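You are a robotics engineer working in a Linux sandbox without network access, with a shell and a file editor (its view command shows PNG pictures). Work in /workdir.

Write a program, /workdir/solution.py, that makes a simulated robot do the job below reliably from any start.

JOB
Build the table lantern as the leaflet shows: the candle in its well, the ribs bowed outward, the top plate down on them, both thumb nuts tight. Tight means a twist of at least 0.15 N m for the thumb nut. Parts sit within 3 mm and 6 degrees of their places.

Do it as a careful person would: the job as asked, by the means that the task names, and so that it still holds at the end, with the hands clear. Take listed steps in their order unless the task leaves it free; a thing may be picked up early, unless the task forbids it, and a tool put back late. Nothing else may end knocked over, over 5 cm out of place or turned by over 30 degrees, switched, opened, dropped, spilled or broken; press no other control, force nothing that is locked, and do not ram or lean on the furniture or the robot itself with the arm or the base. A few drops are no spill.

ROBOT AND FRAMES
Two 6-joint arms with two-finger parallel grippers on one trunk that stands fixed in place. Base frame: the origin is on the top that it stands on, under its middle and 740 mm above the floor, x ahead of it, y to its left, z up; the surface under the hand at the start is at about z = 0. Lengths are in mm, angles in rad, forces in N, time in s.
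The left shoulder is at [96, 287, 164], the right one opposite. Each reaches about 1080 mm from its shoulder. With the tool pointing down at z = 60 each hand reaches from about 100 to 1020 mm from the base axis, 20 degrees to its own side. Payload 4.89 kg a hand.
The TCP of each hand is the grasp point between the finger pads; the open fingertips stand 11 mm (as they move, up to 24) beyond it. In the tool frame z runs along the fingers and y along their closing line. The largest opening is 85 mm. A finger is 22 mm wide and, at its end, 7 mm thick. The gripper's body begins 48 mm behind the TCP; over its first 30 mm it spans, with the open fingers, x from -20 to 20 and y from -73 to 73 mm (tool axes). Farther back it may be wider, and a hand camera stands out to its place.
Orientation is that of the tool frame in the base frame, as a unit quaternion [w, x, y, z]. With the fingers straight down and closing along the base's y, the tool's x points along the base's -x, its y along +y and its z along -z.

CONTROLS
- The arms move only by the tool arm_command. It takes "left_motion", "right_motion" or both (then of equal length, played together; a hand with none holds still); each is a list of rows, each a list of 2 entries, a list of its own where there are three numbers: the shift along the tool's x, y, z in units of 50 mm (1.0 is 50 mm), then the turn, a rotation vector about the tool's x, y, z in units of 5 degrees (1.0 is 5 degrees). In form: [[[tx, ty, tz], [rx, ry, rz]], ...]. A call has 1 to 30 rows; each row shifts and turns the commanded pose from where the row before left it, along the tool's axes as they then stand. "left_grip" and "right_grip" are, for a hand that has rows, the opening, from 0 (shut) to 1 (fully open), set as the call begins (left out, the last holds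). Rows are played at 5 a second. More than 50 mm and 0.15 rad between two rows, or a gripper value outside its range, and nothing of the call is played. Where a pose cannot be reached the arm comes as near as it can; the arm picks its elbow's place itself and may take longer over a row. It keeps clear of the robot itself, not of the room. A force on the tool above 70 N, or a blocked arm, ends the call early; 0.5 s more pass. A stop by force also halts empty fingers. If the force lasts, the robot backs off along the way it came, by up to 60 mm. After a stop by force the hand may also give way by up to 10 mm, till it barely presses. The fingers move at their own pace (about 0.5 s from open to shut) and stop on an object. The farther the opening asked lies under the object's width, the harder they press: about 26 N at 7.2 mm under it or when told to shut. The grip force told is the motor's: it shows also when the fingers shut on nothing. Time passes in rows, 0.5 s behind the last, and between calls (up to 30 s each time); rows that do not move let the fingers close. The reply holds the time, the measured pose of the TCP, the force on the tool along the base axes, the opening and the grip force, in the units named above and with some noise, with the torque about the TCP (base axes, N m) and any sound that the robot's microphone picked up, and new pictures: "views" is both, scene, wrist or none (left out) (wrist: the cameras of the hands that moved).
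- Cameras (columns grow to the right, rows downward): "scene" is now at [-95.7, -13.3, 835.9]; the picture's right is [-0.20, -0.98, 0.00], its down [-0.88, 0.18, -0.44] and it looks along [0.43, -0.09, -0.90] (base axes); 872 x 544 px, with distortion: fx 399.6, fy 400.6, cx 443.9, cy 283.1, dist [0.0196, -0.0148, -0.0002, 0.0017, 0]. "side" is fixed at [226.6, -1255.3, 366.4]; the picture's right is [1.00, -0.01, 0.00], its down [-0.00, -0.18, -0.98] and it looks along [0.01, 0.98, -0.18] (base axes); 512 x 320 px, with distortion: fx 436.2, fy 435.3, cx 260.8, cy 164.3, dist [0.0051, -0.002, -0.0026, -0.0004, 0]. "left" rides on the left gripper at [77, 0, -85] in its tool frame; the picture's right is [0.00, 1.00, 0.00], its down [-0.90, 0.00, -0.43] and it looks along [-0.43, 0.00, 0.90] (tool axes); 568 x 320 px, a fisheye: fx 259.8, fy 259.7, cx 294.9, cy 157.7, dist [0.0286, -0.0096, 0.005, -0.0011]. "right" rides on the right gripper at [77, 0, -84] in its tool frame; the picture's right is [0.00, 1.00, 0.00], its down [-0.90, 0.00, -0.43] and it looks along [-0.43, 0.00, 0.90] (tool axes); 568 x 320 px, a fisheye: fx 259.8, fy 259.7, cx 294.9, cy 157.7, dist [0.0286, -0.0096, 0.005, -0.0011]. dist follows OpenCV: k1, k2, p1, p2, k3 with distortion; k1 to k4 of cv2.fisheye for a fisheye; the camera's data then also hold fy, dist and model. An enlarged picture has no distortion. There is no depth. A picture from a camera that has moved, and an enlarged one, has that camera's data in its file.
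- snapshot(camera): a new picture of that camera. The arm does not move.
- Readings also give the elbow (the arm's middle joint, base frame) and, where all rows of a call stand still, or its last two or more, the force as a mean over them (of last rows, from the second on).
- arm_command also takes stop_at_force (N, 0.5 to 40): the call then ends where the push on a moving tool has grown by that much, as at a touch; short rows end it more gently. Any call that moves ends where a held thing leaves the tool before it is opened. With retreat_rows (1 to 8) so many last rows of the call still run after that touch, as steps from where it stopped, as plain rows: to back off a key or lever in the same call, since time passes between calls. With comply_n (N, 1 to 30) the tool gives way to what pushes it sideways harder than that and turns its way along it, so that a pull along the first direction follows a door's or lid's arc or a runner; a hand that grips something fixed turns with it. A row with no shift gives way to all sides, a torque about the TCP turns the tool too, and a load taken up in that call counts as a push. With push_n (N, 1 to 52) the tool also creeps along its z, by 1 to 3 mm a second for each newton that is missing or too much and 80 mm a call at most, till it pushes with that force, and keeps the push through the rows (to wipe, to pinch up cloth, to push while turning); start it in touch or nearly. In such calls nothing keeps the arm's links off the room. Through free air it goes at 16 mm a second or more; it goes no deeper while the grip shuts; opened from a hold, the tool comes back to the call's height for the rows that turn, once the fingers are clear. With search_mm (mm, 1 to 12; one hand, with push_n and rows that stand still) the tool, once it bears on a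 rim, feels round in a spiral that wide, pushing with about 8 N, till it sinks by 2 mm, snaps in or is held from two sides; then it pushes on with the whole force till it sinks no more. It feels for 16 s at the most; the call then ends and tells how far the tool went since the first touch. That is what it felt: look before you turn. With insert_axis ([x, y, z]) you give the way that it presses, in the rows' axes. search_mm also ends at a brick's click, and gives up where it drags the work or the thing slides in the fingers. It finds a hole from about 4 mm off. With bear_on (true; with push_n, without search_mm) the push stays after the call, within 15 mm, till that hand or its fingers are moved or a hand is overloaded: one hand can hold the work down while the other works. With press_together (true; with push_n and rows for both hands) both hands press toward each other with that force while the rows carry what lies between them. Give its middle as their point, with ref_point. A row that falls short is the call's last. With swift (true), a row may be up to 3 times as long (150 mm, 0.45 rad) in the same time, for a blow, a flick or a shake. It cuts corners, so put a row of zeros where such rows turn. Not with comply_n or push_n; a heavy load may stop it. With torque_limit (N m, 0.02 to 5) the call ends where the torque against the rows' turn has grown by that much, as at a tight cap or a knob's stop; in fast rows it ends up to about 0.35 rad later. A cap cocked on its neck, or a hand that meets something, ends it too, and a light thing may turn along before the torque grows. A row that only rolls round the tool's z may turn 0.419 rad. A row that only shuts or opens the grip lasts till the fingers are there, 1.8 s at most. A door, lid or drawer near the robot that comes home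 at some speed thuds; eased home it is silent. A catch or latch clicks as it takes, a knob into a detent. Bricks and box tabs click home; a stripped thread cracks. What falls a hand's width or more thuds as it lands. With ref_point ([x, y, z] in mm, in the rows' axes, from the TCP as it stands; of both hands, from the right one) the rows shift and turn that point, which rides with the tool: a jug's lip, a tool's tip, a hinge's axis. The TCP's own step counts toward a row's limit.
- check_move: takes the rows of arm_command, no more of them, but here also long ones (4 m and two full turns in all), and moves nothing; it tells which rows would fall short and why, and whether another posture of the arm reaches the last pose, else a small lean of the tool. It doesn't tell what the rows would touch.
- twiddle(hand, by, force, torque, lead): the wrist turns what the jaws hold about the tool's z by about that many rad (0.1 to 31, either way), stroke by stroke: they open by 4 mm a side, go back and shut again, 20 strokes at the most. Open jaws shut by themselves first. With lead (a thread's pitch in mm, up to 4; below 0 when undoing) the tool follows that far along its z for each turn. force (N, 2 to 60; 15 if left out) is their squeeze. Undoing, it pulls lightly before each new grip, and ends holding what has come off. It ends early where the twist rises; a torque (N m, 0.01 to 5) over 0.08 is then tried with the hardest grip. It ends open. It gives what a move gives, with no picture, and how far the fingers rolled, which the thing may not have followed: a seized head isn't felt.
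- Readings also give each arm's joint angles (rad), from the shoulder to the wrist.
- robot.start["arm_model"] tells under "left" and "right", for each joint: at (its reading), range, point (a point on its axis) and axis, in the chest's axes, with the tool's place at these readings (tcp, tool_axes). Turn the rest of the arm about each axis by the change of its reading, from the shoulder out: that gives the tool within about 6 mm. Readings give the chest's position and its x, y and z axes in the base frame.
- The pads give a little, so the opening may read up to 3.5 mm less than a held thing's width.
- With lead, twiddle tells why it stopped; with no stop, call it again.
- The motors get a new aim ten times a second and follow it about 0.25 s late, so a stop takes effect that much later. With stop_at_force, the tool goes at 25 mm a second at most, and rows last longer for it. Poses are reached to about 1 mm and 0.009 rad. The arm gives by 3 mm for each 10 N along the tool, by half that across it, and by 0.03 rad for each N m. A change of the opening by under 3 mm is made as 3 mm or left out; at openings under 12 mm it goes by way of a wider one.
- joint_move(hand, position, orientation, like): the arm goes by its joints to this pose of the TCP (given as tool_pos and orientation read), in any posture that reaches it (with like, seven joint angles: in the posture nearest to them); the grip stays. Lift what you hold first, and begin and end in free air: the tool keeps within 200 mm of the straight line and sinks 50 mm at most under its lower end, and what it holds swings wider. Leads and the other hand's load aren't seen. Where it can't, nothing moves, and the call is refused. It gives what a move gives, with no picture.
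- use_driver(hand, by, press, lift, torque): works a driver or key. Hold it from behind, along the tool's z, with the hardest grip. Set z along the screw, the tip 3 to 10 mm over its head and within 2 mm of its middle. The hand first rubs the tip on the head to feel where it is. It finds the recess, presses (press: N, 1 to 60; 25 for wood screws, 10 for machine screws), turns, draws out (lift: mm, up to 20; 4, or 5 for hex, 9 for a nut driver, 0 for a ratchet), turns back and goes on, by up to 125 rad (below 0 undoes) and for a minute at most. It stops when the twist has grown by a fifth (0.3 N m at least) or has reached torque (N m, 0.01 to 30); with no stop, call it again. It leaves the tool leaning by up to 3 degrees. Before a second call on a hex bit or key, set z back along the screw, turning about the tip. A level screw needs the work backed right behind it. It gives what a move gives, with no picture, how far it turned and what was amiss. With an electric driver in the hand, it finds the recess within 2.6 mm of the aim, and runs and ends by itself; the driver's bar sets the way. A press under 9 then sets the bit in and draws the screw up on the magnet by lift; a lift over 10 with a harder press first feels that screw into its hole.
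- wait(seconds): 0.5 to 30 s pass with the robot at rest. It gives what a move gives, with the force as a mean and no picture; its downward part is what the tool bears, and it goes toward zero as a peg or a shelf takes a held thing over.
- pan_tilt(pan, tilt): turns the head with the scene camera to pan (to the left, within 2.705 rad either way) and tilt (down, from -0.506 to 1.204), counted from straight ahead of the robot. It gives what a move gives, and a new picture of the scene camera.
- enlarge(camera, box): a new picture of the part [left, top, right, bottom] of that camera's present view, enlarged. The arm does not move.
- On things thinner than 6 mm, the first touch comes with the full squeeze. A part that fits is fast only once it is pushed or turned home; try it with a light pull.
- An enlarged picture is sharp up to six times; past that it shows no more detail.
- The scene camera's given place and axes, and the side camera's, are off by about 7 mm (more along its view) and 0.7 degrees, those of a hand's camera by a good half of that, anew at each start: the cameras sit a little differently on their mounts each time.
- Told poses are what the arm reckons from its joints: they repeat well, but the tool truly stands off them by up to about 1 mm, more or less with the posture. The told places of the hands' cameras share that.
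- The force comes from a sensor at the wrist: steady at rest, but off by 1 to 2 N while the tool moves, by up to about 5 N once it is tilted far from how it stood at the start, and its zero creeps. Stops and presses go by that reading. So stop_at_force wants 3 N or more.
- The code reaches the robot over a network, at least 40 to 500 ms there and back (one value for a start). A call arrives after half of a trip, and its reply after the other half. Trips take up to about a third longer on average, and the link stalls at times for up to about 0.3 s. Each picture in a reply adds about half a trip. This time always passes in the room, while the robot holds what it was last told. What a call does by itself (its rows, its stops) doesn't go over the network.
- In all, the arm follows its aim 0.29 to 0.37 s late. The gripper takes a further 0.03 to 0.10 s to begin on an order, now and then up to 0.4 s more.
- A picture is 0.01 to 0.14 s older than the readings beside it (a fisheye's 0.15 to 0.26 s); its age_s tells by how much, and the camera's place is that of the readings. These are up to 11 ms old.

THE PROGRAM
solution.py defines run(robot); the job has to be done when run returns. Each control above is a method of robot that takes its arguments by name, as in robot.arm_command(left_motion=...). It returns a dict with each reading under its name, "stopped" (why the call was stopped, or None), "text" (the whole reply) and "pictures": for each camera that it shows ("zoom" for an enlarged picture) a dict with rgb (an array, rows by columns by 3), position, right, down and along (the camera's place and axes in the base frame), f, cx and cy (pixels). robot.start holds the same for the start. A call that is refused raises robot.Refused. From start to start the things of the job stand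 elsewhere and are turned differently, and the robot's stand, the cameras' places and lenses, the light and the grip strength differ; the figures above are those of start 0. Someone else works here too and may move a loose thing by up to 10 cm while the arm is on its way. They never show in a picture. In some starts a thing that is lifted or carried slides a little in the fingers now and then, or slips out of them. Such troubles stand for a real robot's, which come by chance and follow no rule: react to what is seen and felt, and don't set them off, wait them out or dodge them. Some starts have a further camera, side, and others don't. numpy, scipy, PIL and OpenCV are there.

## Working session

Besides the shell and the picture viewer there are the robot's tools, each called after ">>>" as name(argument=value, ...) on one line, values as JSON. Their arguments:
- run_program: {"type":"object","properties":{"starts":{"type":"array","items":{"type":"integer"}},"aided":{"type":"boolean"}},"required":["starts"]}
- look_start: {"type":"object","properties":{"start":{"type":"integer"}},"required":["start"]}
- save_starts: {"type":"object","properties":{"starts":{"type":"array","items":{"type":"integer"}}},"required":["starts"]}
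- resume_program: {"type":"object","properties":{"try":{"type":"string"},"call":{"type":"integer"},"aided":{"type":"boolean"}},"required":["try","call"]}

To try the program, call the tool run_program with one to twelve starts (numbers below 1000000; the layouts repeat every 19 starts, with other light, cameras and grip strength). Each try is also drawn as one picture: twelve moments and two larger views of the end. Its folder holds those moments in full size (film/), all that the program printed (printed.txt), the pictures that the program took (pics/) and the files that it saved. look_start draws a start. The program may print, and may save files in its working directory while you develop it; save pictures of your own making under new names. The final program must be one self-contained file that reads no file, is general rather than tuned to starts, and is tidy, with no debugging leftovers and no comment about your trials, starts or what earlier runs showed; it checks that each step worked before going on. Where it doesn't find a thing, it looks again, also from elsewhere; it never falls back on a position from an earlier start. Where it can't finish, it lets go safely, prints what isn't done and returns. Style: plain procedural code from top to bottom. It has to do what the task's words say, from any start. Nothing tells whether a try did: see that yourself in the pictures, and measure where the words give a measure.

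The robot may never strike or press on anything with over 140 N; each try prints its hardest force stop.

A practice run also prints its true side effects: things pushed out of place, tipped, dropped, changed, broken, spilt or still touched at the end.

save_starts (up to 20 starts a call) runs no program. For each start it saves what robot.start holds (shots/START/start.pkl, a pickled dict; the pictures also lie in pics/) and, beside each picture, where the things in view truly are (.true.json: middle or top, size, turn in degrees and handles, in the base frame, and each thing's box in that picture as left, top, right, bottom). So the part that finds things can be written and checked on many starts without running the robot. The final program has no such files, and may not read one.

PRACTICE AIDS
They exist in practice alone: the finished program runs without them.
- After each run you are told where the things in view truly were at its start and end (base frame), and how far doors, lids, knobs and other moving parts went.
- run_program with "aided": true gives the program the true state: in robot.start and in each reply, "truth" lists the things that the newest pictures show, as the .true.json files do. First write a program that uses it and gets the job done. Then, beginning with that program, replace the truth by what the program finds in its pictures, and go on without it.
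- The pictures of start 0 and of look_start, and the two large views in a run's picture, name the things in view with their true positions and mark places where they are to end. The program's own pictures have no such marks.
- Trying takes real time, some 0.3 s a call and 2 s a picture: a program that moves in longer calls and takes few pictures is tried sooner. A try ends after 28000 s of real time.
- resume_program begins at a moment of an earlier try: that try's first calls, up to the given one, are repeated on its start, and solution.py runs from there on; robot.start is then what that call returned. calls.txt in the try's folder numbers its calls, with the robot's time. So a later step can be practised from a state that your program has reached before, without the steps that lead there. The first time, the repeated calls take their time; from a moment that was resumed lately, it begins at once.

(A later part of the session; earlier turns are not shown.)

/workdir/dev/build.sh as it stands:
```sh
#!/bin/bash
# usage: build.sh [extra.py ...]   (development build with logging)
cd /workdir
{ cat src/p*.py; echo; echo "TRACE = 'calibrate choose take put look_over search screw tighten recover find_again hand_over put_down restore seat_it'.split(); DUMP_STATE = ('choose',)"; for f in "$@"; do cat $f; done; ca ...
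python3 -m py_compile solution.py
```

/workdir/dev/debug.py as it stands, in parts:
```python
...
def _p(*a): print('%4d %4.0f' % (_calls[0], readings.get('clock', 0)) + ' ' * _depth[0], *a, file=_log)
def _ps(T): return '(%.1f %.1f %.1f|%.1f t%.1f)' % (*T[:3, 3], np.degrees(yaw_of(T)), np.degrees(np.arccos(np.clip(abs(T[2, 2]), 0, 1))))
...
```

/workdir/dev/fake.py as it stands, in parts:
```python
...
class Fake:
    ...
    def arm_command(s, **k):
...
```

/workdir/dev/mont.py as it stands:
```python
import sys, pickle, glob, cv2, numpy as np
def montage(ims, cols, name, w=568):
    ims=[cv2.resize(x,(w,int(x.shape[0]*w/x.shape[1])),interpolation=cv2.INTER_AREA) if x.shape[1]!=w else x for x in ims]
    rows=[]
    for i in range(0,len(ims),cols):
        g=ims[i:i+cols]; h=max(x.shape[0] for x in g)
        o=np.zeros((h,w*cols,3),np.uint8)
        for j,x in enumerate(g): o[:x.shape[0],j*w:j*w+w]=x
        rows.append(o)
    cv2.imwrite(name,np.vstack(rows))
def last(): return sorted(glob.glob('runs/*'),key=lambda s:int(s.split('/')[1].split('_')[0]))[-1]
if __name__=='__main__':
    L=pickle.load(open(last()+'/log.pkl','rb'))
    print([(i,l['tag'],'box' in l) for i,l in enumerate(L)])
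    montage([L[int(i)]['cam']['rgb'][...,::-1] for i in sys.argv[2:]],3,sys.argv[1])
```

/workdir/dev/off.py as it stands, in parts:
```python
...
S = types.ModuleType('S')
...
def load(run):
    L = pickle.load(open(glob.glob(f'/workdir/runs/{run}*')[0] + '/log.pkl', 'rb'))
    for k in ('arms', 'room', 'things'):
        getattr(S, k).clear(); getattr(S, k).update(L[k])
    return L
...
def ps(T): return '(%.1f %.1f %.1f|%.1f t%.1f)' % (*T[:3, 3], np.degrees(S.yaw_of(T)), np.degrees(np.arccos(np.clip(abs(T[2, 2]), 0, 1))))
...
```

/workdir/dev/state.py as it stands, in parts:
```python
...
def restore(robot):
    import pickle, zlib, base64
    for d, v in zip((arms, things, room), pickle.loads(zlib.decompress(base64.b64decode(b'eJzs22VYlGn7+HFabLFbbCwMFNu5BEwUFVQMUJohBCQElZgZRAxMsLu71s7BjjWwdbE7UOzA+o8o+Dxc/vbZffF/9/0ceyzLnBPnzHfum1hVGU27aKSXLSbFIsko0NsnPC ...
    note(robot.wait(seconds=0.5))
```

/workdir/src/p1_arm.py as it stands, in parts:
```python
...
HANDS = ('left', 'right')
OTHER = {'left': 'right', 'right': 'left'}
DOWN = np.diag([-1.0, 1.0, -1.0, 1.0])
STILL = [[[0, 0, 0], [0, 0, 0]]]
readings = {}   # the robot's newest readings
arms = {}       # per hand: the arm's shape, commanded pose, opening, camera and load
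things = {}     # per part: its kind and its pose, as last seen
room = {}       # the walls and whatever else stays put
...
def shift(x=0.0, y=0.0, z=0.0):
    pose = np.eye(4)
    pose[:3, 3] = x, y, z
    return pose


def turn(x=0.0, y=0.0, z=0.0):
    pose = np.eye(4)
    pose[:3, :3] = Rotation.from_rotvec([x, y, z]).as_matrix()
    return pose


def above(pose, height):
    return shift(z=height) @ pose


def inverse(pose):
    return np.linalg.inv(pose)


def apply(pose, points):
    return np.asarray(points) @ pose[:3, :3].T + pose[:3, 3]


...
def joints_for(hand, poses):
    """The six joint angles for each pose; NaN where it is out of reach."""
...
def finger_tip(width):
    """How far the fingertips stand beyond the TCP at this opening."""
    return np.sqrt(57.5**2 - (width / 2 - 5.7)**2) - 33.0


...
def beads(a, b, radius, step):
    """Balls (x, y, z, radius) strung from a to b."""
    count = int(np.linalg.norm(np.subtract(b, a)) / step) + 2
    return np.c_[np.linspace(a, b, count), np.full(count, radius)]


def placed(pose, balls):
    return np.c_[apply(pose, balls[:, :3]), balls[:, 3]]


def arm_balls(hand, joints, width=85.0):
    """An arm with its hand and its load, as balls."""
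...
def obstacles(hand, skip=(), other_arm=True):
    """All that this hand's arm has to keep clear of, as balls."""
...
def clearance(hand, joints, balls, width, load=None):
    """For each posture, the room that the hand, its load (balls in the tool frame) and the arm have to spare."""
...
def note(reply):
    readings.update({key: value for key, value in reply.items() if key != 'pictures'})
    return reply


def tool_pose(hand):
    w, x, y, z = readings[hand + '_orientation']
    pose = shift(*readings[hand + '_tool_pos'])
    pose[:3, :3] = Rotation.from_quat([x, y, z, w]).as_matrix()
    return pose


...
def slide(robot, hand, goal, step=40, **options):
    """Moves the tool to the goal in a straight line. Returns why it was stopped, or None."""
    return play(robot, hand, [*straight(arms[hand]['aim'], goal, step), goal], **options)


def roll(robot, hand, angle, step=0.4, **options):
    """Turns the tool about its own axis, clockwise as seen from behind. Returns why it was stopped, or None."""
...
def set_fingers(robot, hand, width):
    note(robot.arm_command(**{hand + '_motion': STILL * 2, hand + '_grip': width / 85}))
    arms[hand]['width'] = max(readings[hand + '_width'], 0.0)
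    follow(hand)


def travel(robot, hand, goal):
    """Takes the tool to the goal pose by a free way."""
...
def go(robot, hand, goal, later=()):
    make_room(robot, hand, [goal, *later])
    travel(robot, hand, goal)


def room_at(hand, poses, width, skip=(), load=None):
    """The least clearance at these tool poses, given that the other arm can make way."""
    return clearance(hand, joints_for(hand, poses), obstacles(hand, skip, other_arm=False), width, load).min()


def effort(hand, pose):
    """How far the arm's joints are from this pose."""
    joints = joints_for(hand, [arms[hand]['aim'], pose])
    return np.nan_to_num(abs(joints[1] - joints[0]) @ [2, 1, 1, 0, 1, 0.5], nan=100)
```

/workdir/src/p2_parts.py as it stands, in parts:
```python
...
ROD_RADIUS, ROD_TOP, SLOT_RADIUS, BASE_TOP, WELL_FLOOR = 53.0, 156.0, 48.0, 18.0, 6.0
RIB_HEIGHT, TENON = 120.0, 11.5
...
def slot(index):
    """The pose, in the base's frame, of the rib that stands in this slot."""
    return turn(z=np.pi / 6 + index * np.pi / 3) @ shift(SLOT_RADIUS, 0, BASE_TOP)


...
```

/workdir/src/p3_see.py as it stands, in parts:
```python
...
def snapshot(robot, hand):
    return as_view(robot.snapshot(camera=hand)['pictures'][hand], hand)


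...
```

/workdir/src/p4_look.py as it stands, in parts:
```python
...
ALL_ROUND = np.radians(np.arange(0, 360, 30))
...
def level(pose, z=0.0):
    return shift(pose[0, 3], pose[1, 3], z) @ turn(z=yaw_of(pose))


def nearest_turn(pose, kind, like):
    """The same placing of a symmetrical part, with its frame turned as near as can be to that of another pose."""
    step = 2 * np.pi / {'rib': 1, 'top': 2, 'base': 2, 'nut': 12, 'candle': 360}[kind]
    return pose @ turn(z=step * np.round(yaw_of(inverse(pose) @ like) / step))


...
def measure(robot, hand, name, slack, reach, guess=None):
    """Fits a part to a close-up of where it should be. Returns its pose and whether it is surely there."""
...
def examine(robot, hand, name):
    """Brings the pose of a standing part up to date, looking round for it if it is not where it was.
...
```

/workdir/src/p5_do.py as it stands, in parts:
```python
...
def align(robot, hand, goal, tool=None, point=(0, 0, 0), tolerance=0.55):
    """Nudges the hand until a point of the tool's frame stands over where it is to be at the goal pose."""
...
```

```bash
cd /workdir; cat runs/025_start0/log.txt | cut -c1-260; cat dev/x1.py; ls runs/025_start0 runs/025_start0/film; cat runs/025_start0/printed.txt | head -40
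```

```text
 287    0 restore 
 289  558 fit#0 nut 0.83 (288.9 42.1 146.7|-1.7 t1.2) [0.27 0.06 0.47] [-0.03  0.14  0.19]
 289  558 fit#1 nut 0.84 (288.9 42.1 146.7|-1.2 t1.2) [0.27 0.01 0.47] [-0.02  0.15 -9.32]
 289  558 fit#2 nut 0.82 (288.9 42.1 146.7|27.9 t1.2) [ 0.27 -0.05  0.49] [0.01 0.13 9.77]
 289  558 open (288.3 42.3 172.6|-106.9 t1.2) F [0.4, 0.3, -0.3] T [-0.05, 0.07, 0.0] w 38.4 0.1  
 290  562 back (288.4 42.4 172.5|12.9 t1.0) F [0.8, 0.4, -0.4] T [-0.04, 0.11, 0.01] w 38.4 0.1  
 294  566 gripped (288.7 42.6 174.2|13.3 t0.2) F [1.3, 0.4, -0.5] T [-0.02, 0.09, 0.01] w 25.2 26.5 [('top p', 27.0, 162.0), ('thumb', 89.0, 154.0)] 
 295  566 arm_command {'push_n': 6, 'torque_limit': 0.1} right joints allow a turn about the tool's z of: [0.349, -5.76]
 296  573 turned (288.8 42.8 173.5|73.2 t0.3) F [-0.4, -0.7, 4.9] T [-0.08, 0.09, 0.04] w 25.2 25.8 [('top p', 27.0, 162.0), ('thumb', 149.0, 153.0)] 
 298  576 fit#3 nut 0.79 (288.8 42.7 146.3|178.8 t0.2) [ 0.12  0.37 -0.84] [-0.06  0.03  0.57]
 298  576 fit#4 nut 0.79 (288.9 42.7 146.3|179.3 t0.2) [ 0.17  0.34 -0.81] [-0.04  0.05 -8.87]
 298  576 fit#5 nut 0.79 (288.9 42.7 146.3|-151.6 t0.2) [ 0.22  0.29 -0.8 ] [-0.04  0.05 10.18]
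 298  576 open (288.8 42.8 173.5|73.2 t0.3) F [0.2, 0.2, -0.3] T [-0.02, 0.05, 0.0] w 38.4 0.0  
 299  581 back (289.3 42.2 170.9|13.0 t0.3) F [0.7, 0.1, -0.4] T [0.0, 0.1, -0.01] w 38.4 0.0  
 302  584 gripped (289.4 43.1 173.9|12.9 t0.3) F [0.7, -1.0, -0.8] T [-0.01, 0.01, 0.03] w 25.2 25.9 [('top p', 27.0, 162.0), ('thumb', 149.0, 153.0)] 
 303  584 arm_command {'push_n': 6, 'torque_limit': 0.1} right joints allow a turn about the tool's z of: [0.349, -5.76]
 304  590 turned (288.8 43.8 173.0|73.1 t0.0) F [-0.1, 0.3, 6.4] T [0.04, 0.11, 0.03] w 25.2 25.9 [('top p', 27.0, 162.0), ('thumb', -151.0, 153.0)] 
 306  593 fit#6 nut 0.78 (288.8 43.6 145.7|178.9 t0.1) [ 0.15  0.63 -0.94] [-0.08  0.06  0.78]
 306  593 fit#7 nut 0.78 (288.8 43.6 145.7|179.3 t0.1) [ 0.26  0.6  -0.95] [-0.07  0.07 -8.77]
 306  593 fit#8 nut 0.78 (288.8 43.6 145.7|-151.7 t0.1) [ 0.37  0.54 -0.94] [-0.05  0.08 10.23]
 306  593 open (288.8 43.8 173.0|73.1 t0.0) F [0.3, -0.7, 0.0] T [0.12, 0.04, 0.0] w 38.4 0.1  
 307  598 back (289.1 43.0 169.7|13.1 t0.6) F [0.3, 0.1, -0.8] T [-0.02, 0.03, 0.03] w 38.4 0.1  
 310  601 gripped (288.8 43.1 173.6|13.0 t0.5) F [0.7, 0.0, 0.0] T [-0.01, 0.01, 0.0] w 25.2 25.6 [('top p', 27.0, 162.0), ('thumb', -151.0, 153.0)] 
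 311  601 arm_command {'push_n': 6, 'torque_limit': 0.1} right joints allow a turn about the tool's z of: [0.349, -5.76]
 312  607 turned (288.5 43.6 172.8|72.8 t0.2) F [-1.5, -2.1, 5.9] T [-0.05, 0.05, 0.04] w 25.2 25.5 [('top p', 27.0, 162.0), ('thumb', -91.0, 152.0)] 
 314  610 fit#9 nut 0.76 (288.6 43.8 144.8|178.5 t0.2) [ 0.03  0.09 -1.59] [-0.03  0.02  0.69]
 314  610 fit#10 nut 0.75 (288.6 43.8 144.8|178.9 t0.2) [ 0.05  0.08 -1.59] [-0.02  0.03 -8.88]
 314  610 fit#11 nut 0.76 (288.6 43.8 144.9|-151.9 t0.2) [ 0.06  0.07 -1.57] [-0.02  0.03 10.31]
 314  610 open (288.5 43.6 172.8|72.8 t0.2) F [0.0, -0.3, -1.1] T [0.04, -0.02, 0.01] w 38.4 0.1  
 315  614 back (288.4 43.8 170.1|12.9 t0.4) F [0.8, -0.4, -0.4] T [0.05, 0.13, 0.01] w 38.4 0.1  
 318  618 gripped (288.5 43.7 173.0|12.7 t0.4) F [0.7, -0.2, -0.5] T [-0.01, 0.06, 0.0] w 25.2 25.5 [('top p', 27.0, 162.0), ('thumb', -92.0, 152.0)] 
 319  618 arm_command {'push_n': 6, 'torque_limit': 0.1} right joints allow a turn about the tool's z of: [1.222, -4.887]|stopped in row 19 (right hand): the torque grew by the amount asked; the commanded pose is now the measured one
 320  624 turned (289.0 43.5 172.2|122.0 t0.1) F [0.3, -0.2, -0.4] T [0.03, 0.06, -0.02] w 25.2 25.6 [('top p', 27.0, 162.0), ('thumb', 18.0, 151.0)] stopped in row 19 (right hand): the torque grew by the amoun
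 322  626 fit#12 nut 0.80 (288.9 43.7 144.3|-131.8 t0.1) [ 0.08  0.13 -1.55] [-0.05  0.03  0.77]
 322  626 fit#13 nut 0.79 (288.9 43.7 144.3|-131.5 t0.1) [ 0.09  0.11 -1.53] [-0.04  0.03 -8.88]
 322  626 fit#14 nut 0.80 (288.9 43.7 144.3|-102.4 t0.1) [ 0.1   0.06 -1.49] [-0.05  0.03 10.25]
 322  626 open (289.0 43.5 172.2|122.4 t0.1) F [-0.1, 0.0, -0.8] T [-0.01, -0.01, 0.01] w 38.4 0.0  
 323  630 back (288.8 43.6 171.9|32.5 t0.3) F [-0.1, -0.1, -0.3] T [0.01, -0.01, 0.01] w 38.4 0.1  
 326  634 gripped (289.5 43.7 172.0|32.4 t0.3) F [-1.5, 0.3, 0.3] T [0.08, -0.04, -0.01] w 25.2 25.6 [('top p', 27.0, 162.0), ('thumb', 18.0, 151.0)] 
 328  637 tighten (290.2 43.9 167.4|22.7 t0.2) F [-0.1, -1.1, 19.6] T [-0.13, 0.06, 0.09] w 25.2 25.8 [('top p', 27.0, 162.0), ('thumb', 10.0, 151.0)] 
 330  640 tighten (290.3 43.8 167.4|12.7 t0.1) F [0.0, -1.0, 20.6] T [-0.17, 0.14, 0.1] w 25.2 25.4 [('top p', 26.0, 162.0), ('thumb', 0.0, 151.0)] 
 332  643 tighten (290.3 43.7 167.4|2.9 t0.2) F [0.3, -0.5, 18.2] T [-0.16, 0.19, 0.12] w 25.2 25.6 [('top p', 26.0, 162.0), ('thumb', -10.0, 151.0)] 
 334  646 tighten (290.4 43.8 167.3|-7.0 t0.2) F [-0.5, -4.4, 19.2] T [-0.13, 0.14, 0.18] w 25.2 25.8 [('top p', 26.0, 162.0), ('thumb', -20.0, 151.0)] 
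 336  649 tighten (290.9 43.6 167.3|-16.9 t0.3) F [1.3, -5.3, 21.1] T [-0.14, 0.07, 0.27] w 25.5 25.3 [('top p', 26.0, 162.0), ('thumb', -21.0, 151.0)] 
 338  652 tighten (290.8 43.5 167.3|-26.8 t0.3) F [1.6, -5.4, 19.0] T [-0.08, 0.04, 0.19] w 25.5 25.5 [('top p', 26.0, 162.0), ('thumb', -20.0, 151.0)] 
 340  656 tighten (290.5 43.7 167.3|-36.9 t0.3) F [-1.5, -4.6, 21.0] T [-0.15, 0.07, 0.27] w 25.2 25.8 [('top p', 25.0, 162.0), ('thumb', -21.0, 151.0)] 
 342  658 tighten (290.6 43.7 167.3|-46.7 t0.2) F [-0.9, -5.2, 21.9] T [-0.12, 0.18, 0.26] w 25.5 25.7 [('top p', 25.0, 162.0), ('thumb', -22.0, 151.0)] 
 344  662 tighten (290.5 43.4 167.3|-57.0 t0.2) F [-1.1, -4.8, 21.4] T [-0.16, 0.14, 0.23] w 26.1 25.0 [('top p', 24.0, 162.0), ('thumb', -28.0, 151.0)] 
 346  664 tighten (290.1 43.8 167.3|-67.3 t0.2) F [-1.7, -4.6, 19.0] T [-0.08, 0.05, 0.13] w 25.5 26.4 [('top p', 24.0, 162.0), ('thumb', -28.0, 151.0)] 
 348  668 tighten (290.0 43.8 167.3|-76.8 t0.2) F [-0.6, -1.4, 18.6] T [-0.07, 0.11, 0.22] w 25.2 26.0 [('top p', 22.0, 162.0), ('thumb', -31.0, 151.0)] 
 350  671 tighten (290.7 44.2 167.3|-86.5 t0.2) F [0.2, -1.8, 20.8] T [-0.05, 0.16, 0.39] w 25.2 25.8 [('top p', 17.0, 162.0), ('thumb', -37.0, 151.0)] 
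 350  671 clock: 670.7
left_tool_pos: [-39.3, 202.7, 652.2]
left_orientation: [0.002, -0.051, 0.999, 0.001]
left_ft_force: [0.4, 0.0, 0.1]
left_mean force: [0.3, -0.08, -0.01]
left_wrist_torque: [-0.01, 0.06, -0.02]
left_width: 30.0
left_gripper_force: 0.0
left_joint angles: [1.407, -0.293, 0.0, 0.894, 0.597, 1.574, 1.51]
left_elbow: [32.8, 540.1, 570.9]
right_tool_pos: [290.7, 44.2, 167.3]
right_orientation: [0.001, 0.728, -0.685, -0.001]
right_ft_force: [0.2, -1.8, 20.8]
right_mean force: [0.01, -1.92, 20.0]
right_wrist_torque: [-0.05, 0.16, 0.39]
right_width: 25.2
right_gripper_force: 25.8
right_joint angles: [0.848, 0.12, 0.0, 1.918, 2.037, 1.569, -0.784]
right_elbow: [88.0, -376.9, 586.0]
right joints allow a turn about the tool's z of: [3.84, -2.269]
chest position: [0.1, -0.1, 164.1]
chest axes: [[1.0, 0.0, 0.0002], [0.0, 1.0, 0.0], [-0.0002, 0.0, 1.0]]
head pan, tilt: [-0.204, 1.115]
 350  671 end; real 333 cpu 2

ENTRY['nut'] = 12
def say(hand, tag): _p(tag, _ps(tool_pose(hand)), 'F', readings[hand + '_ft_force'], 'T', readings[hand + '_wrist_torque'], 'w', readings[hand + '_width'], 'roll', readings[hand + '_joint angles'][-1], readings.get('stopped'))
def run(robot):
    restore(robot)
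    seats = [shift(ROD_RADIUS, 0, 144) @ turn(z=yaw) for yaw in ALL_ROUND]
    for name in ('nut 1', 'nut 2'):
        try:
            name, hand, grasp, index = choose([name], seats)
            grasp = above(grasp, -2)
            arm = arms[hand]
            pose = things[name]['pose']
            set_fingers(robot, hand, OPEN_WIDTH['nut'])
            go(robot, hand, above(pose @ grasp, LOOK_FROM['nut']), [pose @ grasp])
            examine(robot, hand, name)
            take(robot, hand, name, grasp)
            options = [seat for seat in seats if -3.0 < joints_for(hand, things['base']['pose'] @ seat @ inverse(arm['hold']))[0, 5] * arm['side'] < -2.3]
            seat = options[0]
            goal = above(things['base']['pose'] @ seat, 12) @ inverse(arm['hold'])
            go(robot, hand, above(goal, 45), [goal])
            line_up(robot, hand, seat)
            break
        except Trouble:
            arm['load'] = None; del things[name]
            slide(robot, hand, above(arm['aim'], 60))
    measure(robot, hand, 'top', [2, 2, 1, 0.01, 0.01, 0.02], 2)
    say(hand, 'before')
    slide(robot, hand, above(arm['aim'], -10), 0.7, stop_at_force=4)
    say(hand, 'touch')
    check_load(robot, hand)
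    for k in range(4):
        note(robot.arm_command(**{hand + '_motion': [[[0, 0, 0], [0, 0, 3.0]]] * 5}, push_n=4, torque_limit=0.1))
        say(hand, 'roll')
    arm['aim'] = tool_pose(hand)
    close_up(robot, hand, points_of('nut', tool_pose(hand) @ arm['hold']))
    for k in range(2):
        note(robot.twiddle(hand=hand, by=6.28, lead=0.8))
        say(hand, 'twiddled')
        arm['aim'] = tool_pose(hand); arm['width'] = readings[hand + '_width']
        measure(robot, hand, name, [1, 1, 3, 0.02, 0.02, 0.2], 2, tool_pose(hand) @ arm['hold'])
runs/025_start0:
calls.txt
film
film.png
log.pkl
log.txt
pics
printed.txt
solution.py

runs/025_start0/film:
00_556s.png
01_556s.png
02_590s.png
03_590s.png
04_590s.png
05_624s.png
06_624s.png
07_658s.png
08_658s.png
09_658s.png
10_671s.png
11_671s.png
```

View /workdir/start0/pics/000_scene.png

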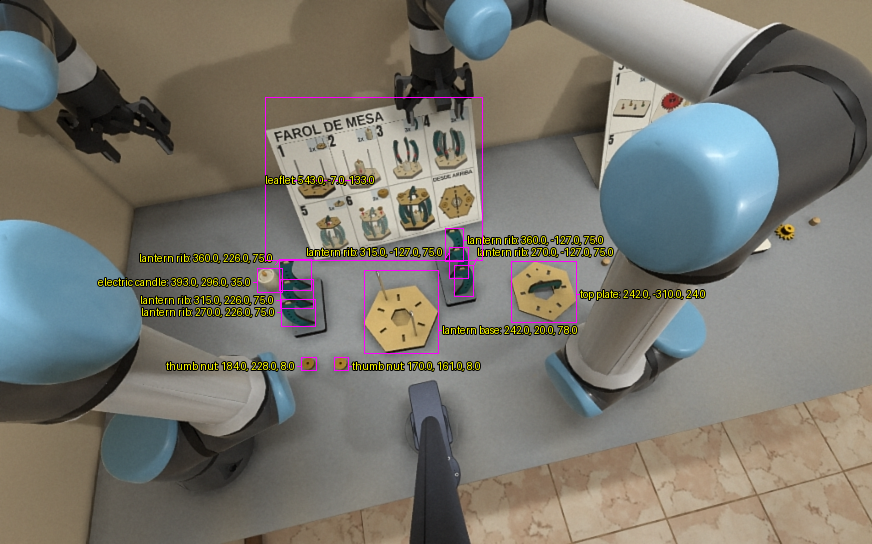

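```bash
cd /workdir; tail -32 runs/025_start0/calls.txt | cut -c1-150 | head -12; cat > dev/x3.py <<'EOF'
def say(hand, tag, robot=None, n=0):
    extra = ''
    ts = [readings[hand + '_wrist_torque'][2]]
    fz = readings[hand + '_ft_force']
    st = readings.get('stopped')
    for k in range(n):
        note(robot.wait(seconds=0.5)); ts.append(readings[hand + '_wrist_torque'][2])
    if robot:
        t = robot.snapshot(camera=hand)['truth']
        extra = [(x['name'][:5], x['yaw'], x['centre']) for x in t if x['name'] == 'top plate' or (x['name'] == 'thumb nut' and x['centre'][2] > 100)]
    _p(tag, _ps(tool_pose(hand)), 'F', fz, readings[hand + '_ft_force'][2], 'T', ts, 'w', readings[hand + '_width'], extra, (st or '')[:60])
def run(robot):
    restore(robot)
    hand, name = 'right', 'nut 1'
    say(hand, 'base', robot, 10)
    for k in range(9):
        note(robot.arm_command(**{hand + '_motion': [[[0, 0, 0], [0, 0, 1.0]]] * 2 + STILL * 3}, push_n=9))
        say(hand, 'tighten', robot, 3)
EOF
dev/build.sh dev/state.py dev/x3.py
```

```text
319 623.8 s arm_command
320 624.2 s snapshot
321 626.0 s arm_command
322 626.4 s enlarge
323 630.4 s arm_command
324 631.9 s arm_command
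325 633.9 s arm_command
326 634.3 s snapshot
327 637.0 s arm_command
328 637.4 s snapshot
329 640.0 s arm_command
330 640.7 s snapshot
```

>>> resume_program(try="025_start0", call=326, aided=true)

```text
start 0: the program ran to its end; ended at 713 s after 57 calls; force stops 0; side effects: ln nut1 is still touched; picture: runs/026_start0/film.png
truly, at the start (base frame, mm): lantern base middle [242.0, 20.0, 78.0], turned -153.0 degrees; electric candle middle [393.0, 296.0, 35.0], turned 33.0 degrees; lantern rib middle [270.0, 226.0, 75.0], turned 90.0 degrees; lantern rib middle [315.0, 226.0, 75.0], turned 90.0 degrees; lantern rib middle [360.0, 226.0, 75.0], turned 90.0 degrees; lantern rib middle [270.0, -127.0, 75.0], turned -90.0 degrees; lantern rib middle [315.0, -127.0, 75.0], turned -90.0 degrees; lantern rib middle [360.0, -127.0, 75.0], turned -90.0 degrees; top plate middle [242.0, -310.0, 24.0], turned 177.0 degrees; thumb nut middle [170.0, 161.0, 8.0], turned -126.0 degrees; thumb nut middle [184.0, 228.0, 8.0], turned -90.0 degrees; leaflet middle [543.0, -7.0, 133.0], turned -87.0 degrees
truly, at the end (base frame, mm): lantern base middle [236.0, 44.0, 78.0], turned -180.0 degrees; electric candle middle [236.0, 43.0, 41.0], turned 49.0 degrees; lantern rib middle [188.0, 71.0, 75.0], turned 151.0 degrees; lantern rib middle [283.0, 72.0, 75.0], turned 31.0 degrees; lantern rib middle [235.0, 98.0, 75.0], turned 90.0 degrees; lantern rib middle [237.0, -11.0, 75.0], turned -90.0 degrees; lantern rib middle [189.0, 16.0, 75.0], turned -149.0 degrees; lantern rib middle [283.0, 17.0, 75.0], turned -29.0 degrees; top plate middle [236.0, 44.0, 162.0], turned 1.0 degrees; thumb nut middle [170.0, 161.0, 8.0], turned -126.0 degrees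; thumb nut middle [290.0, 44.0, 151.0], turned -60.0 degrees; leaflet middle [543.0, -7.0, 133.0], turned -87.0 degrees
```

```bash
cd /workdir; cat $(ls -d runs/* | tail -1)/log.txt | cut -c1-260
```

```text
 287    0 restore 
 299  650 base (289.9 43.6 172.1|32.4 t0.3) F [-1.2, -0.2, 0.4] 0.0 T [-0.02, -0.01, -0.01, -0.01, -0.01, 0.0, -0.02, 0.0, -0.01, 0.0, 0.0] w 25.2 [('top p', 26.0, [241.0, 20.0, 162.0]), ('thumb', 18.0, [289.0, 44.0, 151.0])] 
 304  657 tighten (290.1 43.8 171.9|22.6 t0.1) F [-1.6, -1.4, 8.6] 8.4 T [0.09, 0.07, 0.05, 0.05] w 25.2 [('top p', 26.0, [242.0, 21.0, 162.0]), ('thumb', 9.0, [290.0, 44.0, 151.0])] 
 309  664 tighten (290.0 43.7 171.7|12.7 t0.2) F [0.6, -3.0, 8.9] 8.6 T [0.14, 0.03, 0.04, 0.03] w 25.2 [('top p', 27.0, [242.0, 21.0, 162.0]), ('thumb', -1.0, [289.0, 44.0, 151.0])] 
 314  671 tighten (290.3 43.8 171.5|2.7 t0.2) F [-0.9, 1.0, 8.3] 7.6 T [0.13, 0.09, 0.07, 0.06] w 25.2 [('top p', 26.0, [242.0, 21.0, 162.0]), ('thumb', -10.0, [290.0, 44.0, 151.0])] 
 319  678 tighten (290.0 44.0 171.3|-7.1 t0.3) F [-0.2, 2.1, 8.4] 8.6 T [0.18, 0.14, 0.11, 0.1] w 25.2 [('top p', 24.0, [241.0, 23.0, 162.0]), ('thumb', -19.0, [289.0, 45.0, 151.0])] 
 324  684 tighten (289.8 44.0 171.0|-17.2 t0.3) F [-1.8, -2.1, 8.9] 8.7 T [0.15, 0.12, 0.1, 0.08] w 25.5 [('top p', 21.0, [239.0, 26.0, 162.0]), ('thumb', -28.0, [289.0, 45.0, 151.0])] 
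 329  692 tighten (290.0 44.1 169.8|-27.2 t0.3) F [0.9, -2.3, 10.8] 10.5 T [0.16, 0.14, 0.13, 0.12] w 25.5 [('top p', 14.0, [238.0, 32.0, 162.0]), ('thumb', -38.0, [290.0, 45.0, 151.0])] 
 334  698 tighten (289.7 43.7 169.6|-37.0 t0.3) F [1.2, -0.4, 7.7] 7.9 T [0.16, 0.13, 0.11, 0.09] w 25.5 [('top p', 8.0, [237.0, 37.0, 162.0]), ('thumb', -47.0, [289.0, 44.0, 151.0])] 
 339  705 tighten (290.1 44.0 169.3|-47.1 t0.4) F [-1.5, 0.0, 11.0] 11.1 T [0.17, 0.13, 0.12, 0.12] w 25.5 [('top p', 1.0, [236.0, 44.0, 162.0]), ('thumb', -57.0, [290.0, 45.0, 151.0])] 
 344  712 tighten (289.7 43.9 168.3|-57.2 t0.1) F [-1.6, -1.7, 8.2] 8.4 T [0.16, 0.14, 0.13, 0.11] w 26.1 [('top p', 1.0, [236.0, 44.0, 162.0]), ('thumb', -60.0, [290.0, 44.0, 151.0])] 
 344  712 end; real 213 cpu 1
```

```bash
cd /workdir; cat > dev/x4.py <<'EOF'
PLATE_TOP = BASE_TOP + RIB_HEIGHT + 6
def rolled(hand, pose, angle):
    """The pose turned about the tool's axis so that the wrist's last joint stands at this angle."""
    return pose @ turn(z=angle - arms[hand]['side'] * joints_for(hand, pose)[0, 5])

def working_poses(name):
    """Ways to work on a nut, the best first: the hand that turns it, and the pose in which the other one steadies the lantern."""
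    nut, top = things[name]['pose'], things['top']['pose']
    side = -np.sign((inverse(top) @ nut)[0, 3])
    spots = apply(top, [[28 * side, 48, 6], [28 * side, -48, 6]])
    rests = np.array([shift(*spot) @ turn(z=heading) @ turn(y=tilt) @ DOWN @ turn(z=spin) @ shift(z=-finger_tip(0))
                      for spot in spots for heading in np.radians(np.arange(0, 360, 15)) for tilt in (0.7, 0.9) for spin in np.arange(4) * np.pi / 2])
    options = []
    for hand in HANDS:
        other = OTHER[hand]
        poses = [shift(*nut[:3, 3]) @ shift(z=27) @ turn(z=yaw) @ DOWN for yaw in ALL_ROUND]
        joints = joints_for(hand, poses)
        if not np.isfinite(joints).all():
            continue
        balls = np.vstack([obstacles(other, other_arm=False), arm_balls(hand, joints[0], 41)] + [arm_balls(hand, posture, 41)[-17:] for posture in joints])
        spare = clearance(other, joints_for(other, above(rests, 25)), balls, 0)
        for k in np.flatnonzero(spare > 0):
            options.append((min(spare[k], 15) - effort(other, rests[k]), spare[k], hand, rests[k]))
    options.sort(key=lambda option: -option[0])
    for o in options[:8]: _p('%.1f %.1f' % o[:2], o[2], _ps(o[3]), o[3][:3, 2], joints_for(OTHER[o[2]], o[3])[0])
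    return [option[2:] for option in options]

def say(hand, tag, robot=None, n=0):
    extra = ''
    ts = [readings[hand + '_wrist_torque'][2]]
    fz = readings[hand + '_ft_force']
    st = readings.get('stopped')
    for k in range(n):
        note(robot.wait(seconds=0.5)); ts.append(readings[hand + '_wrist_torque'][2])
    if robot:
        t = robot.snapshot(camera=hand)['truth']
        extra = [(x['name'][:5], x['yaw'], x['centre']) for x in t if x['name'] == 'top plate' or (x['name'] == 'thumb nut' and x['centre'][2] > 100)]
    _p(tag, _ps(tool_pose(hand)), 'F', fz, readings[OTHER[hand] + '_ft_force'], 'T', ts, 'w', readings[hand + '_width'], extra, (st or '')[:60])

def regrip(robot, hand, name):
    arm = arms[hand]
    roll(robot, hand, -2.85 - arm['side'] * joints_for(hand, arm['aim'])[0, 5] + 0.26)
    pose, sure = measure(robot, hand, name, [2, 2, 3, 0.01, 0.01, 0.2], 2)
    things[name]['pose'] = pose
    grasp = shift(z=27) @ turn(z=np.pi / 12) @ DOWN
    goal = nearest_turn(level(pose, pose[2, 3]), 'nut', arm['aim'] @ inverse(grasp)) @ grasp
    slide(robot, hand, goal)
    align(robot, hand, goal)
    set_fingers(robot, hand, 0)
    say(hand, 'gripped', robot)

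def run(robot):
    restore(robot)
    hand, name = 'right', 'nut 1'
    arm = arms[hand]; arm['load'] = None
    things[name]['pose'] = tool_pose(hand) @ arm['hold']
    slide(robot, hand, above(arm['aim'], 80))
    examine(robot, hand, 'top')
    hand, rest = working_poses(name)[0]
    other = OTHER[hand]
    set_fingers(robot, hand, 38)
    set_fingers(robot, other, 0)
    hover = rolled(hand, shift(*things[name]['pose'][:3, 3]) @ shift(z=70) @ DOWN, -2.6)
    go(robot, hand, hover)
    travel(robot, other, above(rest, 25))
    slide(robot, other, above(rest, -8), 2, stop_at_force=5)
    slide(robot, other, above(arms[other]['aim'], -3), 1)
    say(other, 'bears', robot, 2)
    for stroke in range(6):
        regrip(robot, hand, name)
        stopped = roll(robot, hand, np.radians(300), 0.3, push_n=4, torque_limit=0.12)
        say(hand, 'turned', robot)
        set_fingers(robot, hand, 38)
        if stopped:
            break
    regrip(robot, hand, name)
    for k in range(12):
        roll(robot, hand, np.radians(10), 0.09)
        say(hand, 'tighten', robot, 1)
        if 'crack' in readings['text']: _p(readings['text']); break
EOF
cat > dev/t_wp.py <<'EOF'
import sys; sys.path.insert(0,'/workdir/dev')
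from off import *
L=load('021'); S._p=print; S._ps=ps
exec(open('/workdir/dev/x4.py').read(), S.__dict__)
S.arms['right']['load']=None
S.things['nut 1']['pose']=S.arms['right']['aim']@S.arms['right']['hold']
print({k:ps(v['pose']) for k,v in S.things.items()})
t=time.time(); print(len(S.working_poses('nut 1')), time.time()-t)
for h in S.HANDS:
    p=S.shift(300,0,200)@S.DOWN
    print(h,S.arms[h]['side'],S.joints_for(h,[p,p@S.turn(z=0.3)])[:,5], len(S.arm_balls(h,S.joints_for(h,p),41)), S.arms[h]['range'][-1])
print(S.arm_balls(h,S.joints_for(h,p),41)[-22:])
EOF
python3 dev/t_wp.py
```

```text
{'base': '(242.3 18.7 -0.0|27.2 t0.1)', 'top': '(242.6 19.9 138.3|27.1 t0.3)', 'rib 1': '(290.1 17.7 18.4|-2.7 t0.8)', 'rib 2': '(220.0 61.3 18.5|117.4 t0.8)', 'rib 3': '(268.2 59.6 18.1|57.1 t0.2)', 'rib 4': '(194.0 21.3 18.2|177.0 t0.1)', 'rib 5': '(216.1 -20.1 18.2|-122.6 t0.1)', 'rib 6': '(264.0 -22.8 18.7|-62.9 t0.9)', 'candle': '(242.8 19.0 6.6|42.1 t0.3)', 'nut 1': '(289.0 42.2 146.1|-1.9 t1.5)', 'nut 2': '(169.4 160.4 0.0|3.4 t0.0)'}
11.8 13.9 left (223.2 -45.1 159.6|-150.0 t51.6) [ 0.68  0.39 -0.62] [1.08 0.01 2.67 3.51 1.99 0.37]
11.8 15.3 right (177.5 54.7 159.3|165.0 t51.6) [ 0.76 -0.2  -0.62] [ 1.35 -0.01  2.58  3.1   2.34  0.87]
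11.5 15.3 right (179.4 59.3 159.3|150.0 t51.6) [ 0.68 -0.39 -0.62] [ 1.22 -0.04  2.71  3.44  2.1   0.48]
10.3 14.2 left (239.6 -54.6 159.6|-90.0 t51.6) [ 0.    0.78 -0.62] [ 0.21 -0.41  2.74  2.59  0.7  -1.24]
8.8 10.1 left (226.2 -49.0 159.6|-135.0 t51.6) [ 0.55  0.55 -0.62] [ 0.84 -0.06  2.78  3.61  1.61  0.04]
7.1 11.9 right (177.5 54.7 159.3|-15.0 t51.6) [ 0.76 -0.2  -0.62] [ 1.35 -0.01  2.58  3.1   2.34 -2.27]
4.7 7.6 left (223.2 -45.1 159.6|30.0 t51.6) [ 0.68  0.39 -0.62] [ 1.08  0.01  2.67  3.51  1.99 -2.78]
3.2 8.3 right (179.4 59.3 159.3|-30.0 t51.6) [ 0.68 -0.39 -0.62] [ 1.22 -0.04  2.71  3.44  2.1  -2.66]
14 1.9502792358398438
left -1.0 [0.77 0.47] 89 [-3.05  3.05]
right 1.0 [0.77 1.07] 89 [-3.05  3.05]
[[300.     0.   391.75  59.  ]
 [300.     0.   365.    59.  ]
 [300.   -45.   265.    42.  ]
 [300.   -22.5  265.    42.  ]
 [300.     0.   265.    42.  ]
 [300.    22.5  265.    42.  ]
 [300.    45.   265.    42.  ]
 [300.     0.   310.    58.  ]
 [300.     0.   325.    58.  ]
 [300.     0.   340.    58.  ]
 [300.     0.   295.    40.  ]
 [274.     0.   295.    40.  ]
 [248.     0.   295.    40.  ]
 [222.     0.   295.    40.  ]
 [300.   -20.5  190.    24.  ]
 [300.   -25.5  203.33  24.  ]
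 [300.   -30.5  216.67  24.  ]
 [300.   -35.5  230.    24.  ]
 [300.    20.5  190.    24.  ]
 [300.    25.5  203.33  24.  ]
 [300.    30.5  216.67  24.  ]
 [300.    35.5  230.    24.  ]]
```

```bash
cd /workdir; ls shots | head -30; python3 - <<'EOF'
import json,glob
for s in range(19):
    fs=glob.glob(f'shots/{s}/**/*scene*.true.json',recursive=True)
    t=json.load(open(fs[0]))
    t=t if isinstance(t,list) else t.get('things',t)
    print(s,' '.join('%s(%d %d|%d)'%(x['name'].split()[-1][:4],*x['centre'][:2],x['yaw']) for x in t if x['name']!='lantern rib'))
EOF
```

```text
0
1
10
11
12
13
14
15
16
17
18
2
3
4
5
6
7
8
9
0 base(242 20|-153) cand(393 296|33) plat(242 -310|177) nut(170 161|-126) nut(184 228|-90) leaf(543 -7|-87)
1 base(253 64|-133) cand(449 237|85) plat(262 -285|76) nut(431 361|-83) nut(202 225|94) leaf(587 -25|-79)
2 base(265 156|-17) cand(462 222|6) plat(488 -180|10) nut(490 320|140) nut(310 469|-127) cap(390 -370|-90) gear(405 -455|180) leaf(629 -650|-90) cap(330 -375|-90)
3 base(356 98|14) cand(494 271|-176) plat(408 -316|160) nut(188 57|-177) nut(187 238|-62) leaf(575 8|-93)
4 base(162 113|-175) cand(162 271|-66) plat(353 -237|137) nut(234 535|-165) nut(245 249|-176) cap(290 -370|-90) gear(305 -455|180) leaf(521 109|-92) cap(230 -375|-90) leaf(529 -650|-90)
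5 base(343 22|152) cand(390 298|110) plat(374 -328|-134) nut(319 170|-82) nut(347 439|-5) leaf(579 50|-90)
6 base(312 120|97) cand(260 454|-115) plat(265 -173|103) nut(331 246|-46) nut(404 446|-11) cap(290 -370|-90) gear(305 -455|180) cap(230 -375|-90) leaf(529 -650|-90) leaf(513 103|-92)
7 base(272 78|-34) cand(563 390|-177) plat(464 -337|-52) nut(358 322|111) nut(420 329|50) leaf(605 57|-87) cap(390 -470|-90)
8 base(302 -25|148) cand(359 257|26) plat(197 -254|-28) nut(327 427|-133) nut(447 79|111) leaf(618 3|-90)
9 base(218 33|-132) cand(383 308|-84) plat(415 -368|-145) nut(304 306|-115) nut(102 194|-179) leaf(482 -3|-95)
10 base(312 136|-127) cand(163 310|-127) plat(492 -260|-54) nut(450 325|-39) nut(476 460|116) cap(390 -420|-90) leaf(631 116|-89) gear(405 -505|180) cap(330 -425|-90)
11 base(267 -38|-178) cand(369 345|-168) plat(419 -396|21) nut(224 262|-121) nut(473 289|-146) leaf(572 11|-98) cap(390 -520|-90)
12 base(362 39|77) cand(402 328|-179) plat(423 -343|-175) nut(371 268|-74) nut(124 280|96) leaf(609 71|-95)
13 base(354 -83|119) cand(383 262|-64) plat(290 -418|-25) nut(192 227|146) nut(335 58|-155) leaf(579 -50|-90) cap(340 -570|-90) cap(280 -575|-90)
14 base(211 127|54) cand(87 276|-87) plat(230 -170|-96) nut(151 337|15) nut(361 351|-116) cap(290 -370|-90) gear(305 -455|180) leaf(529 150|-90) cap(230 -375|-90) leaf(529 -650|-90)
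15 base(288 65|-80) cand(326 463|-47) plat(299 -206|99) nut(216 239|119) nut(398 333|-10) leaf(620 45|-91) cap(390 -420|-90) gear(405 -505|180) cap(330 -425|-90)
16 base(345 123|119) cand(154 214|117) plat(337 -241|71) nut(310 399|136) nut(364 382|-104) cap(340 -370|-90) gear(355 -455|180) cap(280 -375|-90) gear(265 -460|110) leaf(581 161|-91)
17 base(207 102|-168) cand(276 358|29) plat(274 -270|96) nut(67 126|-50) nut(274 432|-92) leaf(513 69|-88)
18 base(251 -22|-131) cand(105 166|-116) plat(249 -379|-23) nut(313 249|160) nut(533 270|39) leaf(542 -4|-89) cap(340 -520|-90)
```

```bash
cd /workdir; cat > dev/t_wp.py <<'EOF'
import sys, json; sys.path.insert(0,'/workdir/dev')
from off import *
L=load('021'); S._p=print; S._ps=ps
exec('''
def working_poses(name, window, tilts):
    nut, top = things[name]['pose'], things['top']['pose']
    side = -np.sign((inverse(top) @ nut)[0, 3])
    spots = apply(top, [[28 * side, 48, 6], [28 * side, -48, 6]])
    rests = np.array([shift(*spot) @ turn(z=heading) @ turn(y=tilt) @ DOWN @ turn(z=spin) @ shift(z=-finger_tip(0))
                      for spot in spots for heading in ALL_ROUND for tilt in tilts for spin in np.arange(4) * np.pi / 2])
    options = []
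    for hand in HANDS:
        other = OTHER[hand]
        joints = joints_for(other, above(rests, 25))
        free = clearance(other, joints, obstacles(other, other_arm=False), 0)
        keep = np.flatnonzero(free > 5)
        poses = [shift(*nut[:3, 3]) @ shift(z=27) @ turn(z=yaw) @ DOWN for yaw in ALL_ROUND]
        own = joints_for(hand, poses)
        if not np.isfinite(own).all(): continue
        spare = np.array([clearance(other, joints[keep], arm_balls(hand, posture, 41), 0) for posture in own])
        best = np.min([np.roll(spare, k, 0) for k in range(window // 30 + 1)], axis=0).max(0)
        options.append((hand[0], (best > 5).sum(), round(best.max())))
    return options
''', S.__dict__)
S.arms['right']['load']=None
for s in range(19):
    t=json.load(open(glob.glob(f'/workdir/shots/{s}/**/*scene*.true.json',recursive=True)[0]))
    t=t if isinstance(t,list) else t.get('things',t)
    b=[x for x in t if x['name']=='lantern base'][0]
    base=S.shift(*b['centre'][:2])@S.turn(z=np.radians(b['yaw']))
    S.things.clear()
    S.things['base']=dict(kind='base',pose=base); S.things['top']=dict(kind='top',pose=S.above(base,138))
    for k in range(6): S.things['rib %d'%k]=dict(kind='rib',pose=base@S.slot(k))
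    S.room['fixed']={'mast':S.room['fixed']['mast']}
    for i,x in enumerate(t):
        if x['name']=='leaflet':
            pose=S.shift(*x['centre'][:2])@S.turn(z=np.radians(x['yaw']+90))@S.shift(-88)
            S.room['fixed']['leaflet%d'%i]=S.placed(pose,np.vstack([S.beads([18, y, 8], [160, y, 256], 14, 20) for y in np.linspace(-202, 202, 22)]))
    S.room['walls']=np.array([620,535.])
    out=[]
    for x in (53,-53):
        S.things['nut']=dict(kind='nut',pose=base@S.shift(x,0,144))
        t0=time.time()
        out.append((S.working_poses('nut',90,(0.35,0.55,0.75)),S.working_poses('nut',330,(0.7,0.85,1.0))))
    print(s,str(out).replace('np.int64','').replace("'",''),round(time.time()-t0,1))
EOF
python3 dev/t_wp.py
```

```text
0 [([(l, (26), 36), (r, (37), 36)], [(l, (11), 25), (r, (21), 30)]), ([(l, (32), 34), (r, (1), 12)], [(l, (6), 25), (r, (2), 25)])] 3.3
1 [([(l, (21), 36), (r, (44), 36)], [(l, (6), 13), (r, (21), 28)]), ([(l, (44), 36), (r, (0), -1)], [(l, (13), 28), (r, (0), -28)])] 3.3
2 [([(l, (13), 27), (r, (6), 14)], [(l, (1), 13), (r, (0), -33)]), ([(l, (58), 36), (r, (24), 30)], [(l, (18), 28), (r, (6), 12)])] 3.4
3 [([(l, (38), 36), (r, (9), 26)], [(l, (16), 27), (r, (10), 25)]), ([(l, (26), 27), (r, (34), 27)], [(l, (2), 16), (r, (2), 7)])] 3.3
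4 [([(l, (41), 36), (r, (27), 35)], [(l, (19), 30), (r, (13), 22)]), ([(l, (12), 36), (r, (0), -26)], [(l, (3), 25), (r, (0), -1)])] 2.9
5 [([(l, (40), 35), (r, (12), 23)], [(l, (10), 30), (r, (0), 4)]), ([(l, (23), 34), (r, (25), 31)], [(l, (8), 25), (r, (15), 25)])] 3.7
6 [([(l, (47), 36), (r, (0), -4)], [(l, (19), 30), (r, (0), -11)]), ([(l, (0), 0), (r, (38), 31)], [(l, (0), -13), (r, (6), 8)])] 3.7
7 [([(l, (10), 32), (r, (19), 24)], [(l, (1), 11), (r, (7), 19)]), ([(l, (53), 36), (r, (23), 35)], [(l, (19), 30), (r, (7), 24)])] 3.8
8 [([(l, (45), 35), (r, (22), 33)], [(l, (14), 30), (r, (4), 12)]), ([(l, (23), 33), (r, (25), 34)], [(l, (5), 23), (r, (12), 25)])] 4.0
9 [([(l, (21), 36), (r, (32), 36)], [(l, (9), 27), (r, (20), 28)]), ([(l, (41), 36), (r, (0), -17)], [(l, (8), 18), (r, (2), 12)])] 3.5
10 [([(l, (16), 25), (r, (36), 30)], [(l, (0), 1), (r, (6), 7)]), ([(l, (44), 36), (r, (0), -4)], [(l, (16), 30), (r, (0), -13)])] 3.4
11 [([(l, (38), 35), (r, (36), 35)], [(l, (18), 30), (r, (16), 30)]), ([(l, (27), 30), (r, (8), 14)], [(l, (4), 11), (r, (4), 30)])] 3.8
12 [([(l, (58), 36), (r, (3), 24)], [(l, (22), 28), (r, (2), 13)]), ([(l, (0), 2), (r, (32), 36)], [(l, (0), -21), (r, (13), 27)])] 3.6
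13 [([(l, (35), 35), (r, (0), 3)], [(l, (12), 30), (r, (0), -9)]), ([(l, (11), 33), (r, (49), 35)], [(l, (7), 17), (r, (22), 30)])] 3.9
14 [([(l, (32), 36), (r, (0), -17)], [(l, (11), 30), (r, (0), -28)]), ([(l, (17), 36), (r, (30), 36)], [(l, (9), 24), (r, (12), 30)])] 3.4
15 [([(l, (1), 9), (r, (32), 36)], [(l, (0), -8), (r, (13), 29)]), ([(l, (60), 36), (r, (4), 21)], [(l, (22), 29), (r, (0), -4)])] 3.4
16 [([(l, (37), 35), (r, (0), 4)], [(l, (16), 30), (r, (0), -22)]), ([(l, (7), 23), (r, (29), 23)], [(l, (0), 2), (r, (4), 18)])] 3.2
17 [([(l, (46), 36), (r, (42), 36)], [(l, (17), 28), (r, (15), 28)]), ([(l, (19), 36), (r, (0), 0)], [(l, (4), 27), (r, (0), -4)])] 3.1
18 [([(l, (19), 36), (r, (38), 36)], [(l, (8), 13), (r, (13), 28)]), ([(l, (56), 36), (r, (3), 22)], [(l, (10), 29), (r, (2), 11)])] 3.7
```

```bash
cd /workdir; cat > dev/x4.py <<'EOF'
PLATE_TOP = BASE_TOP + RIB_HEIGHT + 6
NUT_GRASP = shift(z=27) @ turn(z=np.pi / 12) @ DOWN

def wrist_roll(hand, poses):
    """Where the wrist's last joint stands at these poses, counted clockwise as seen from behind the tool."""
    return arms[hand]['side'] * joints_for(hand, poses)[:, 5]

def working_poses(name):
    """Ways to tighten a nut, the best first: the hand that turns it, the pose from which it does,
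    and the pose in which the other hand bears on the top plate."""
    nut, top = things[name]['pose'], things['top']['pose']
    side = -np.sign((inverse(top) @ nut)[0, 3])
    rests = np.array([shift(*spot) @ turn(z=heading) @ turn(y=tilt) @ DOWN @ turn(z=spin) @ shift(z=-finger_tip(0))
                      for spot in apply(top, [[28 * side, 48, 6], [28 * side, -48, 6]])
                      for heading in ALL_ROUND for tilt in (0.35, 0.55, 0.75) for spin in ALL_ROUND[::3]])
    grips = np.array([level(nut, nut[2, 3]) @ turn(z=-yaw) @ NUT_GRASP for yaw in ALL_ROUND])
    options = []
    for hand in HANDS:
        other = OTHER[hand]
        if room_at(hand, above(grips[abs(wrist_roll(hand, grips)) < 2.9], 3), 38, [name]) < 0:
            continue
        joints = joints_for(other, above(rests, 25))
        alone = clearance(other, joints, obstacles(other, other_arm=False), 0)
        free = np.flatnonzero(alone > 5)
        spare = np.array([clearance(other, joints[free], arm_balls(hand, posture, 38), 0) for posture in joints_for(hand, grips)])
        spare = np.min([np.roll(spare, -k, 0) for k in range(-1, 5)], axis=0)
        rolls = wrist_roll(hand, grips)
        for first, k in zip(*np.nonzero(spare > 5)):
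            if -2.7 < rolls[first] < 1.1:
                rest = rests[free[k]]
                merit = min(spare[first, k], 35) + min(alone[free[k]], 20) - 15 * rest[2, 2] - effort(other, rest) - effort(hand, grips[first])
                options.append((merit, spare[first, k], hand, grips[first], rest))
    options.sort(key=lambda option: -option[0])
    for o in options[:4]: _p('%.1f %.1f' % o[:2], o[2], _ps(o[3]), _ps(o[4]), o[4][:3, 2], joints_for(OTHER[o[2]], o[4])[0])
    return [option[2:] for option in options]

def say(hand, tag, robot=None, n=0):
    extra = ''
    ts = [readings[hand + '_wrist_torque'][2]]
    fz = readings[hand + '_ft_force']
    st = readings.get('stopped')
    for k in range(n):
        note(robot.wait(seconds=0.5)); ts.append(readings[hand + '_wrist_torque'][2])
    if robot:
        t = robot.snapshot(camera=hand)['truth']
        extra = [(x['name'][:5], x['yaw'], x['centre']) for x in t if x['name'] == 'top plate' or (x['name'] == 'thumb nut' and x['centre'][2] > 100)]
    _p(tag, _ps(tool_pose(hand)), 'F', fz, readings[OTHER[hand] + '_ft_force'], 'T', ts, 'w', readings[hand + '_width'], extra, (st or '')[:60])

def regrip(robot, hand, name, like):
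    arm = arms[hand]
    roll(robot, hand, np.diff(wrist_roll(hand, [arm['aim'], like]))[0])
    pose, sure = measure(robot, hand, name, [2, 2, 3, 0.01, 0.01, 0.2], 2)
    things[name]['pose'] = pose
    goal = nearest_turn(level(pose, pose[2, 3]), 'nut', like @ inverse(NUT_GRASP)) @ NUT_GRASP
    slide(robot, hand, goal)
    align(robot, hand, goal)
    set_fingers(robot, hand, 0)
    say(hand, 'gripped', robot)

def run(robot):
    restore(robot)
    hand, name = 'right', 'nut 1'
    arm = arms[hand]; arm['load'] = None
    arm['aim'] = tool_pose(hand)
    things[name]['pose'] = above(shift(*arm['aim'][:3, 3]), -27.5)
    slide(robot, hand, above(arm['aim'], 80))
    examine(robot, hand, 'top')
    hand, grip, rest = working_poses(name)[0]
    other = OTHER[hand]
    set_fingers(robot, hand, 38)
    set_fingers(robot, other, 0)
    go(robot, hand, above(grip, 40))
    travel(robot, other, above(rest, 25))
    slide(robot, other, above(rest, -8), 2, stop_at_force=5)
    slide(robot, other, above(arms[other]['aim'], -3), 1)
    say(other, 'bears', robot, 2)
    regrip(robot, hand, name, grip)
    for k in range(10):
        roll(robot, hand, np.radians(10), 0.09)
        say(hand, 'tighten', robot, 1)
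        if 'crack' in readings['text']: _p(readings['text']); break
    set_fingers(robot, hand, 38)
    regrip(robot, hand, name, grip)
    roll(robot, hand, np.radians(60), 0.06, torque_limit=0.22)
    say(hand, 'tighten', robot, 1)
EOF
dev/build.sh dev/state.py dev/x4.py
```

```text
(no output)
```

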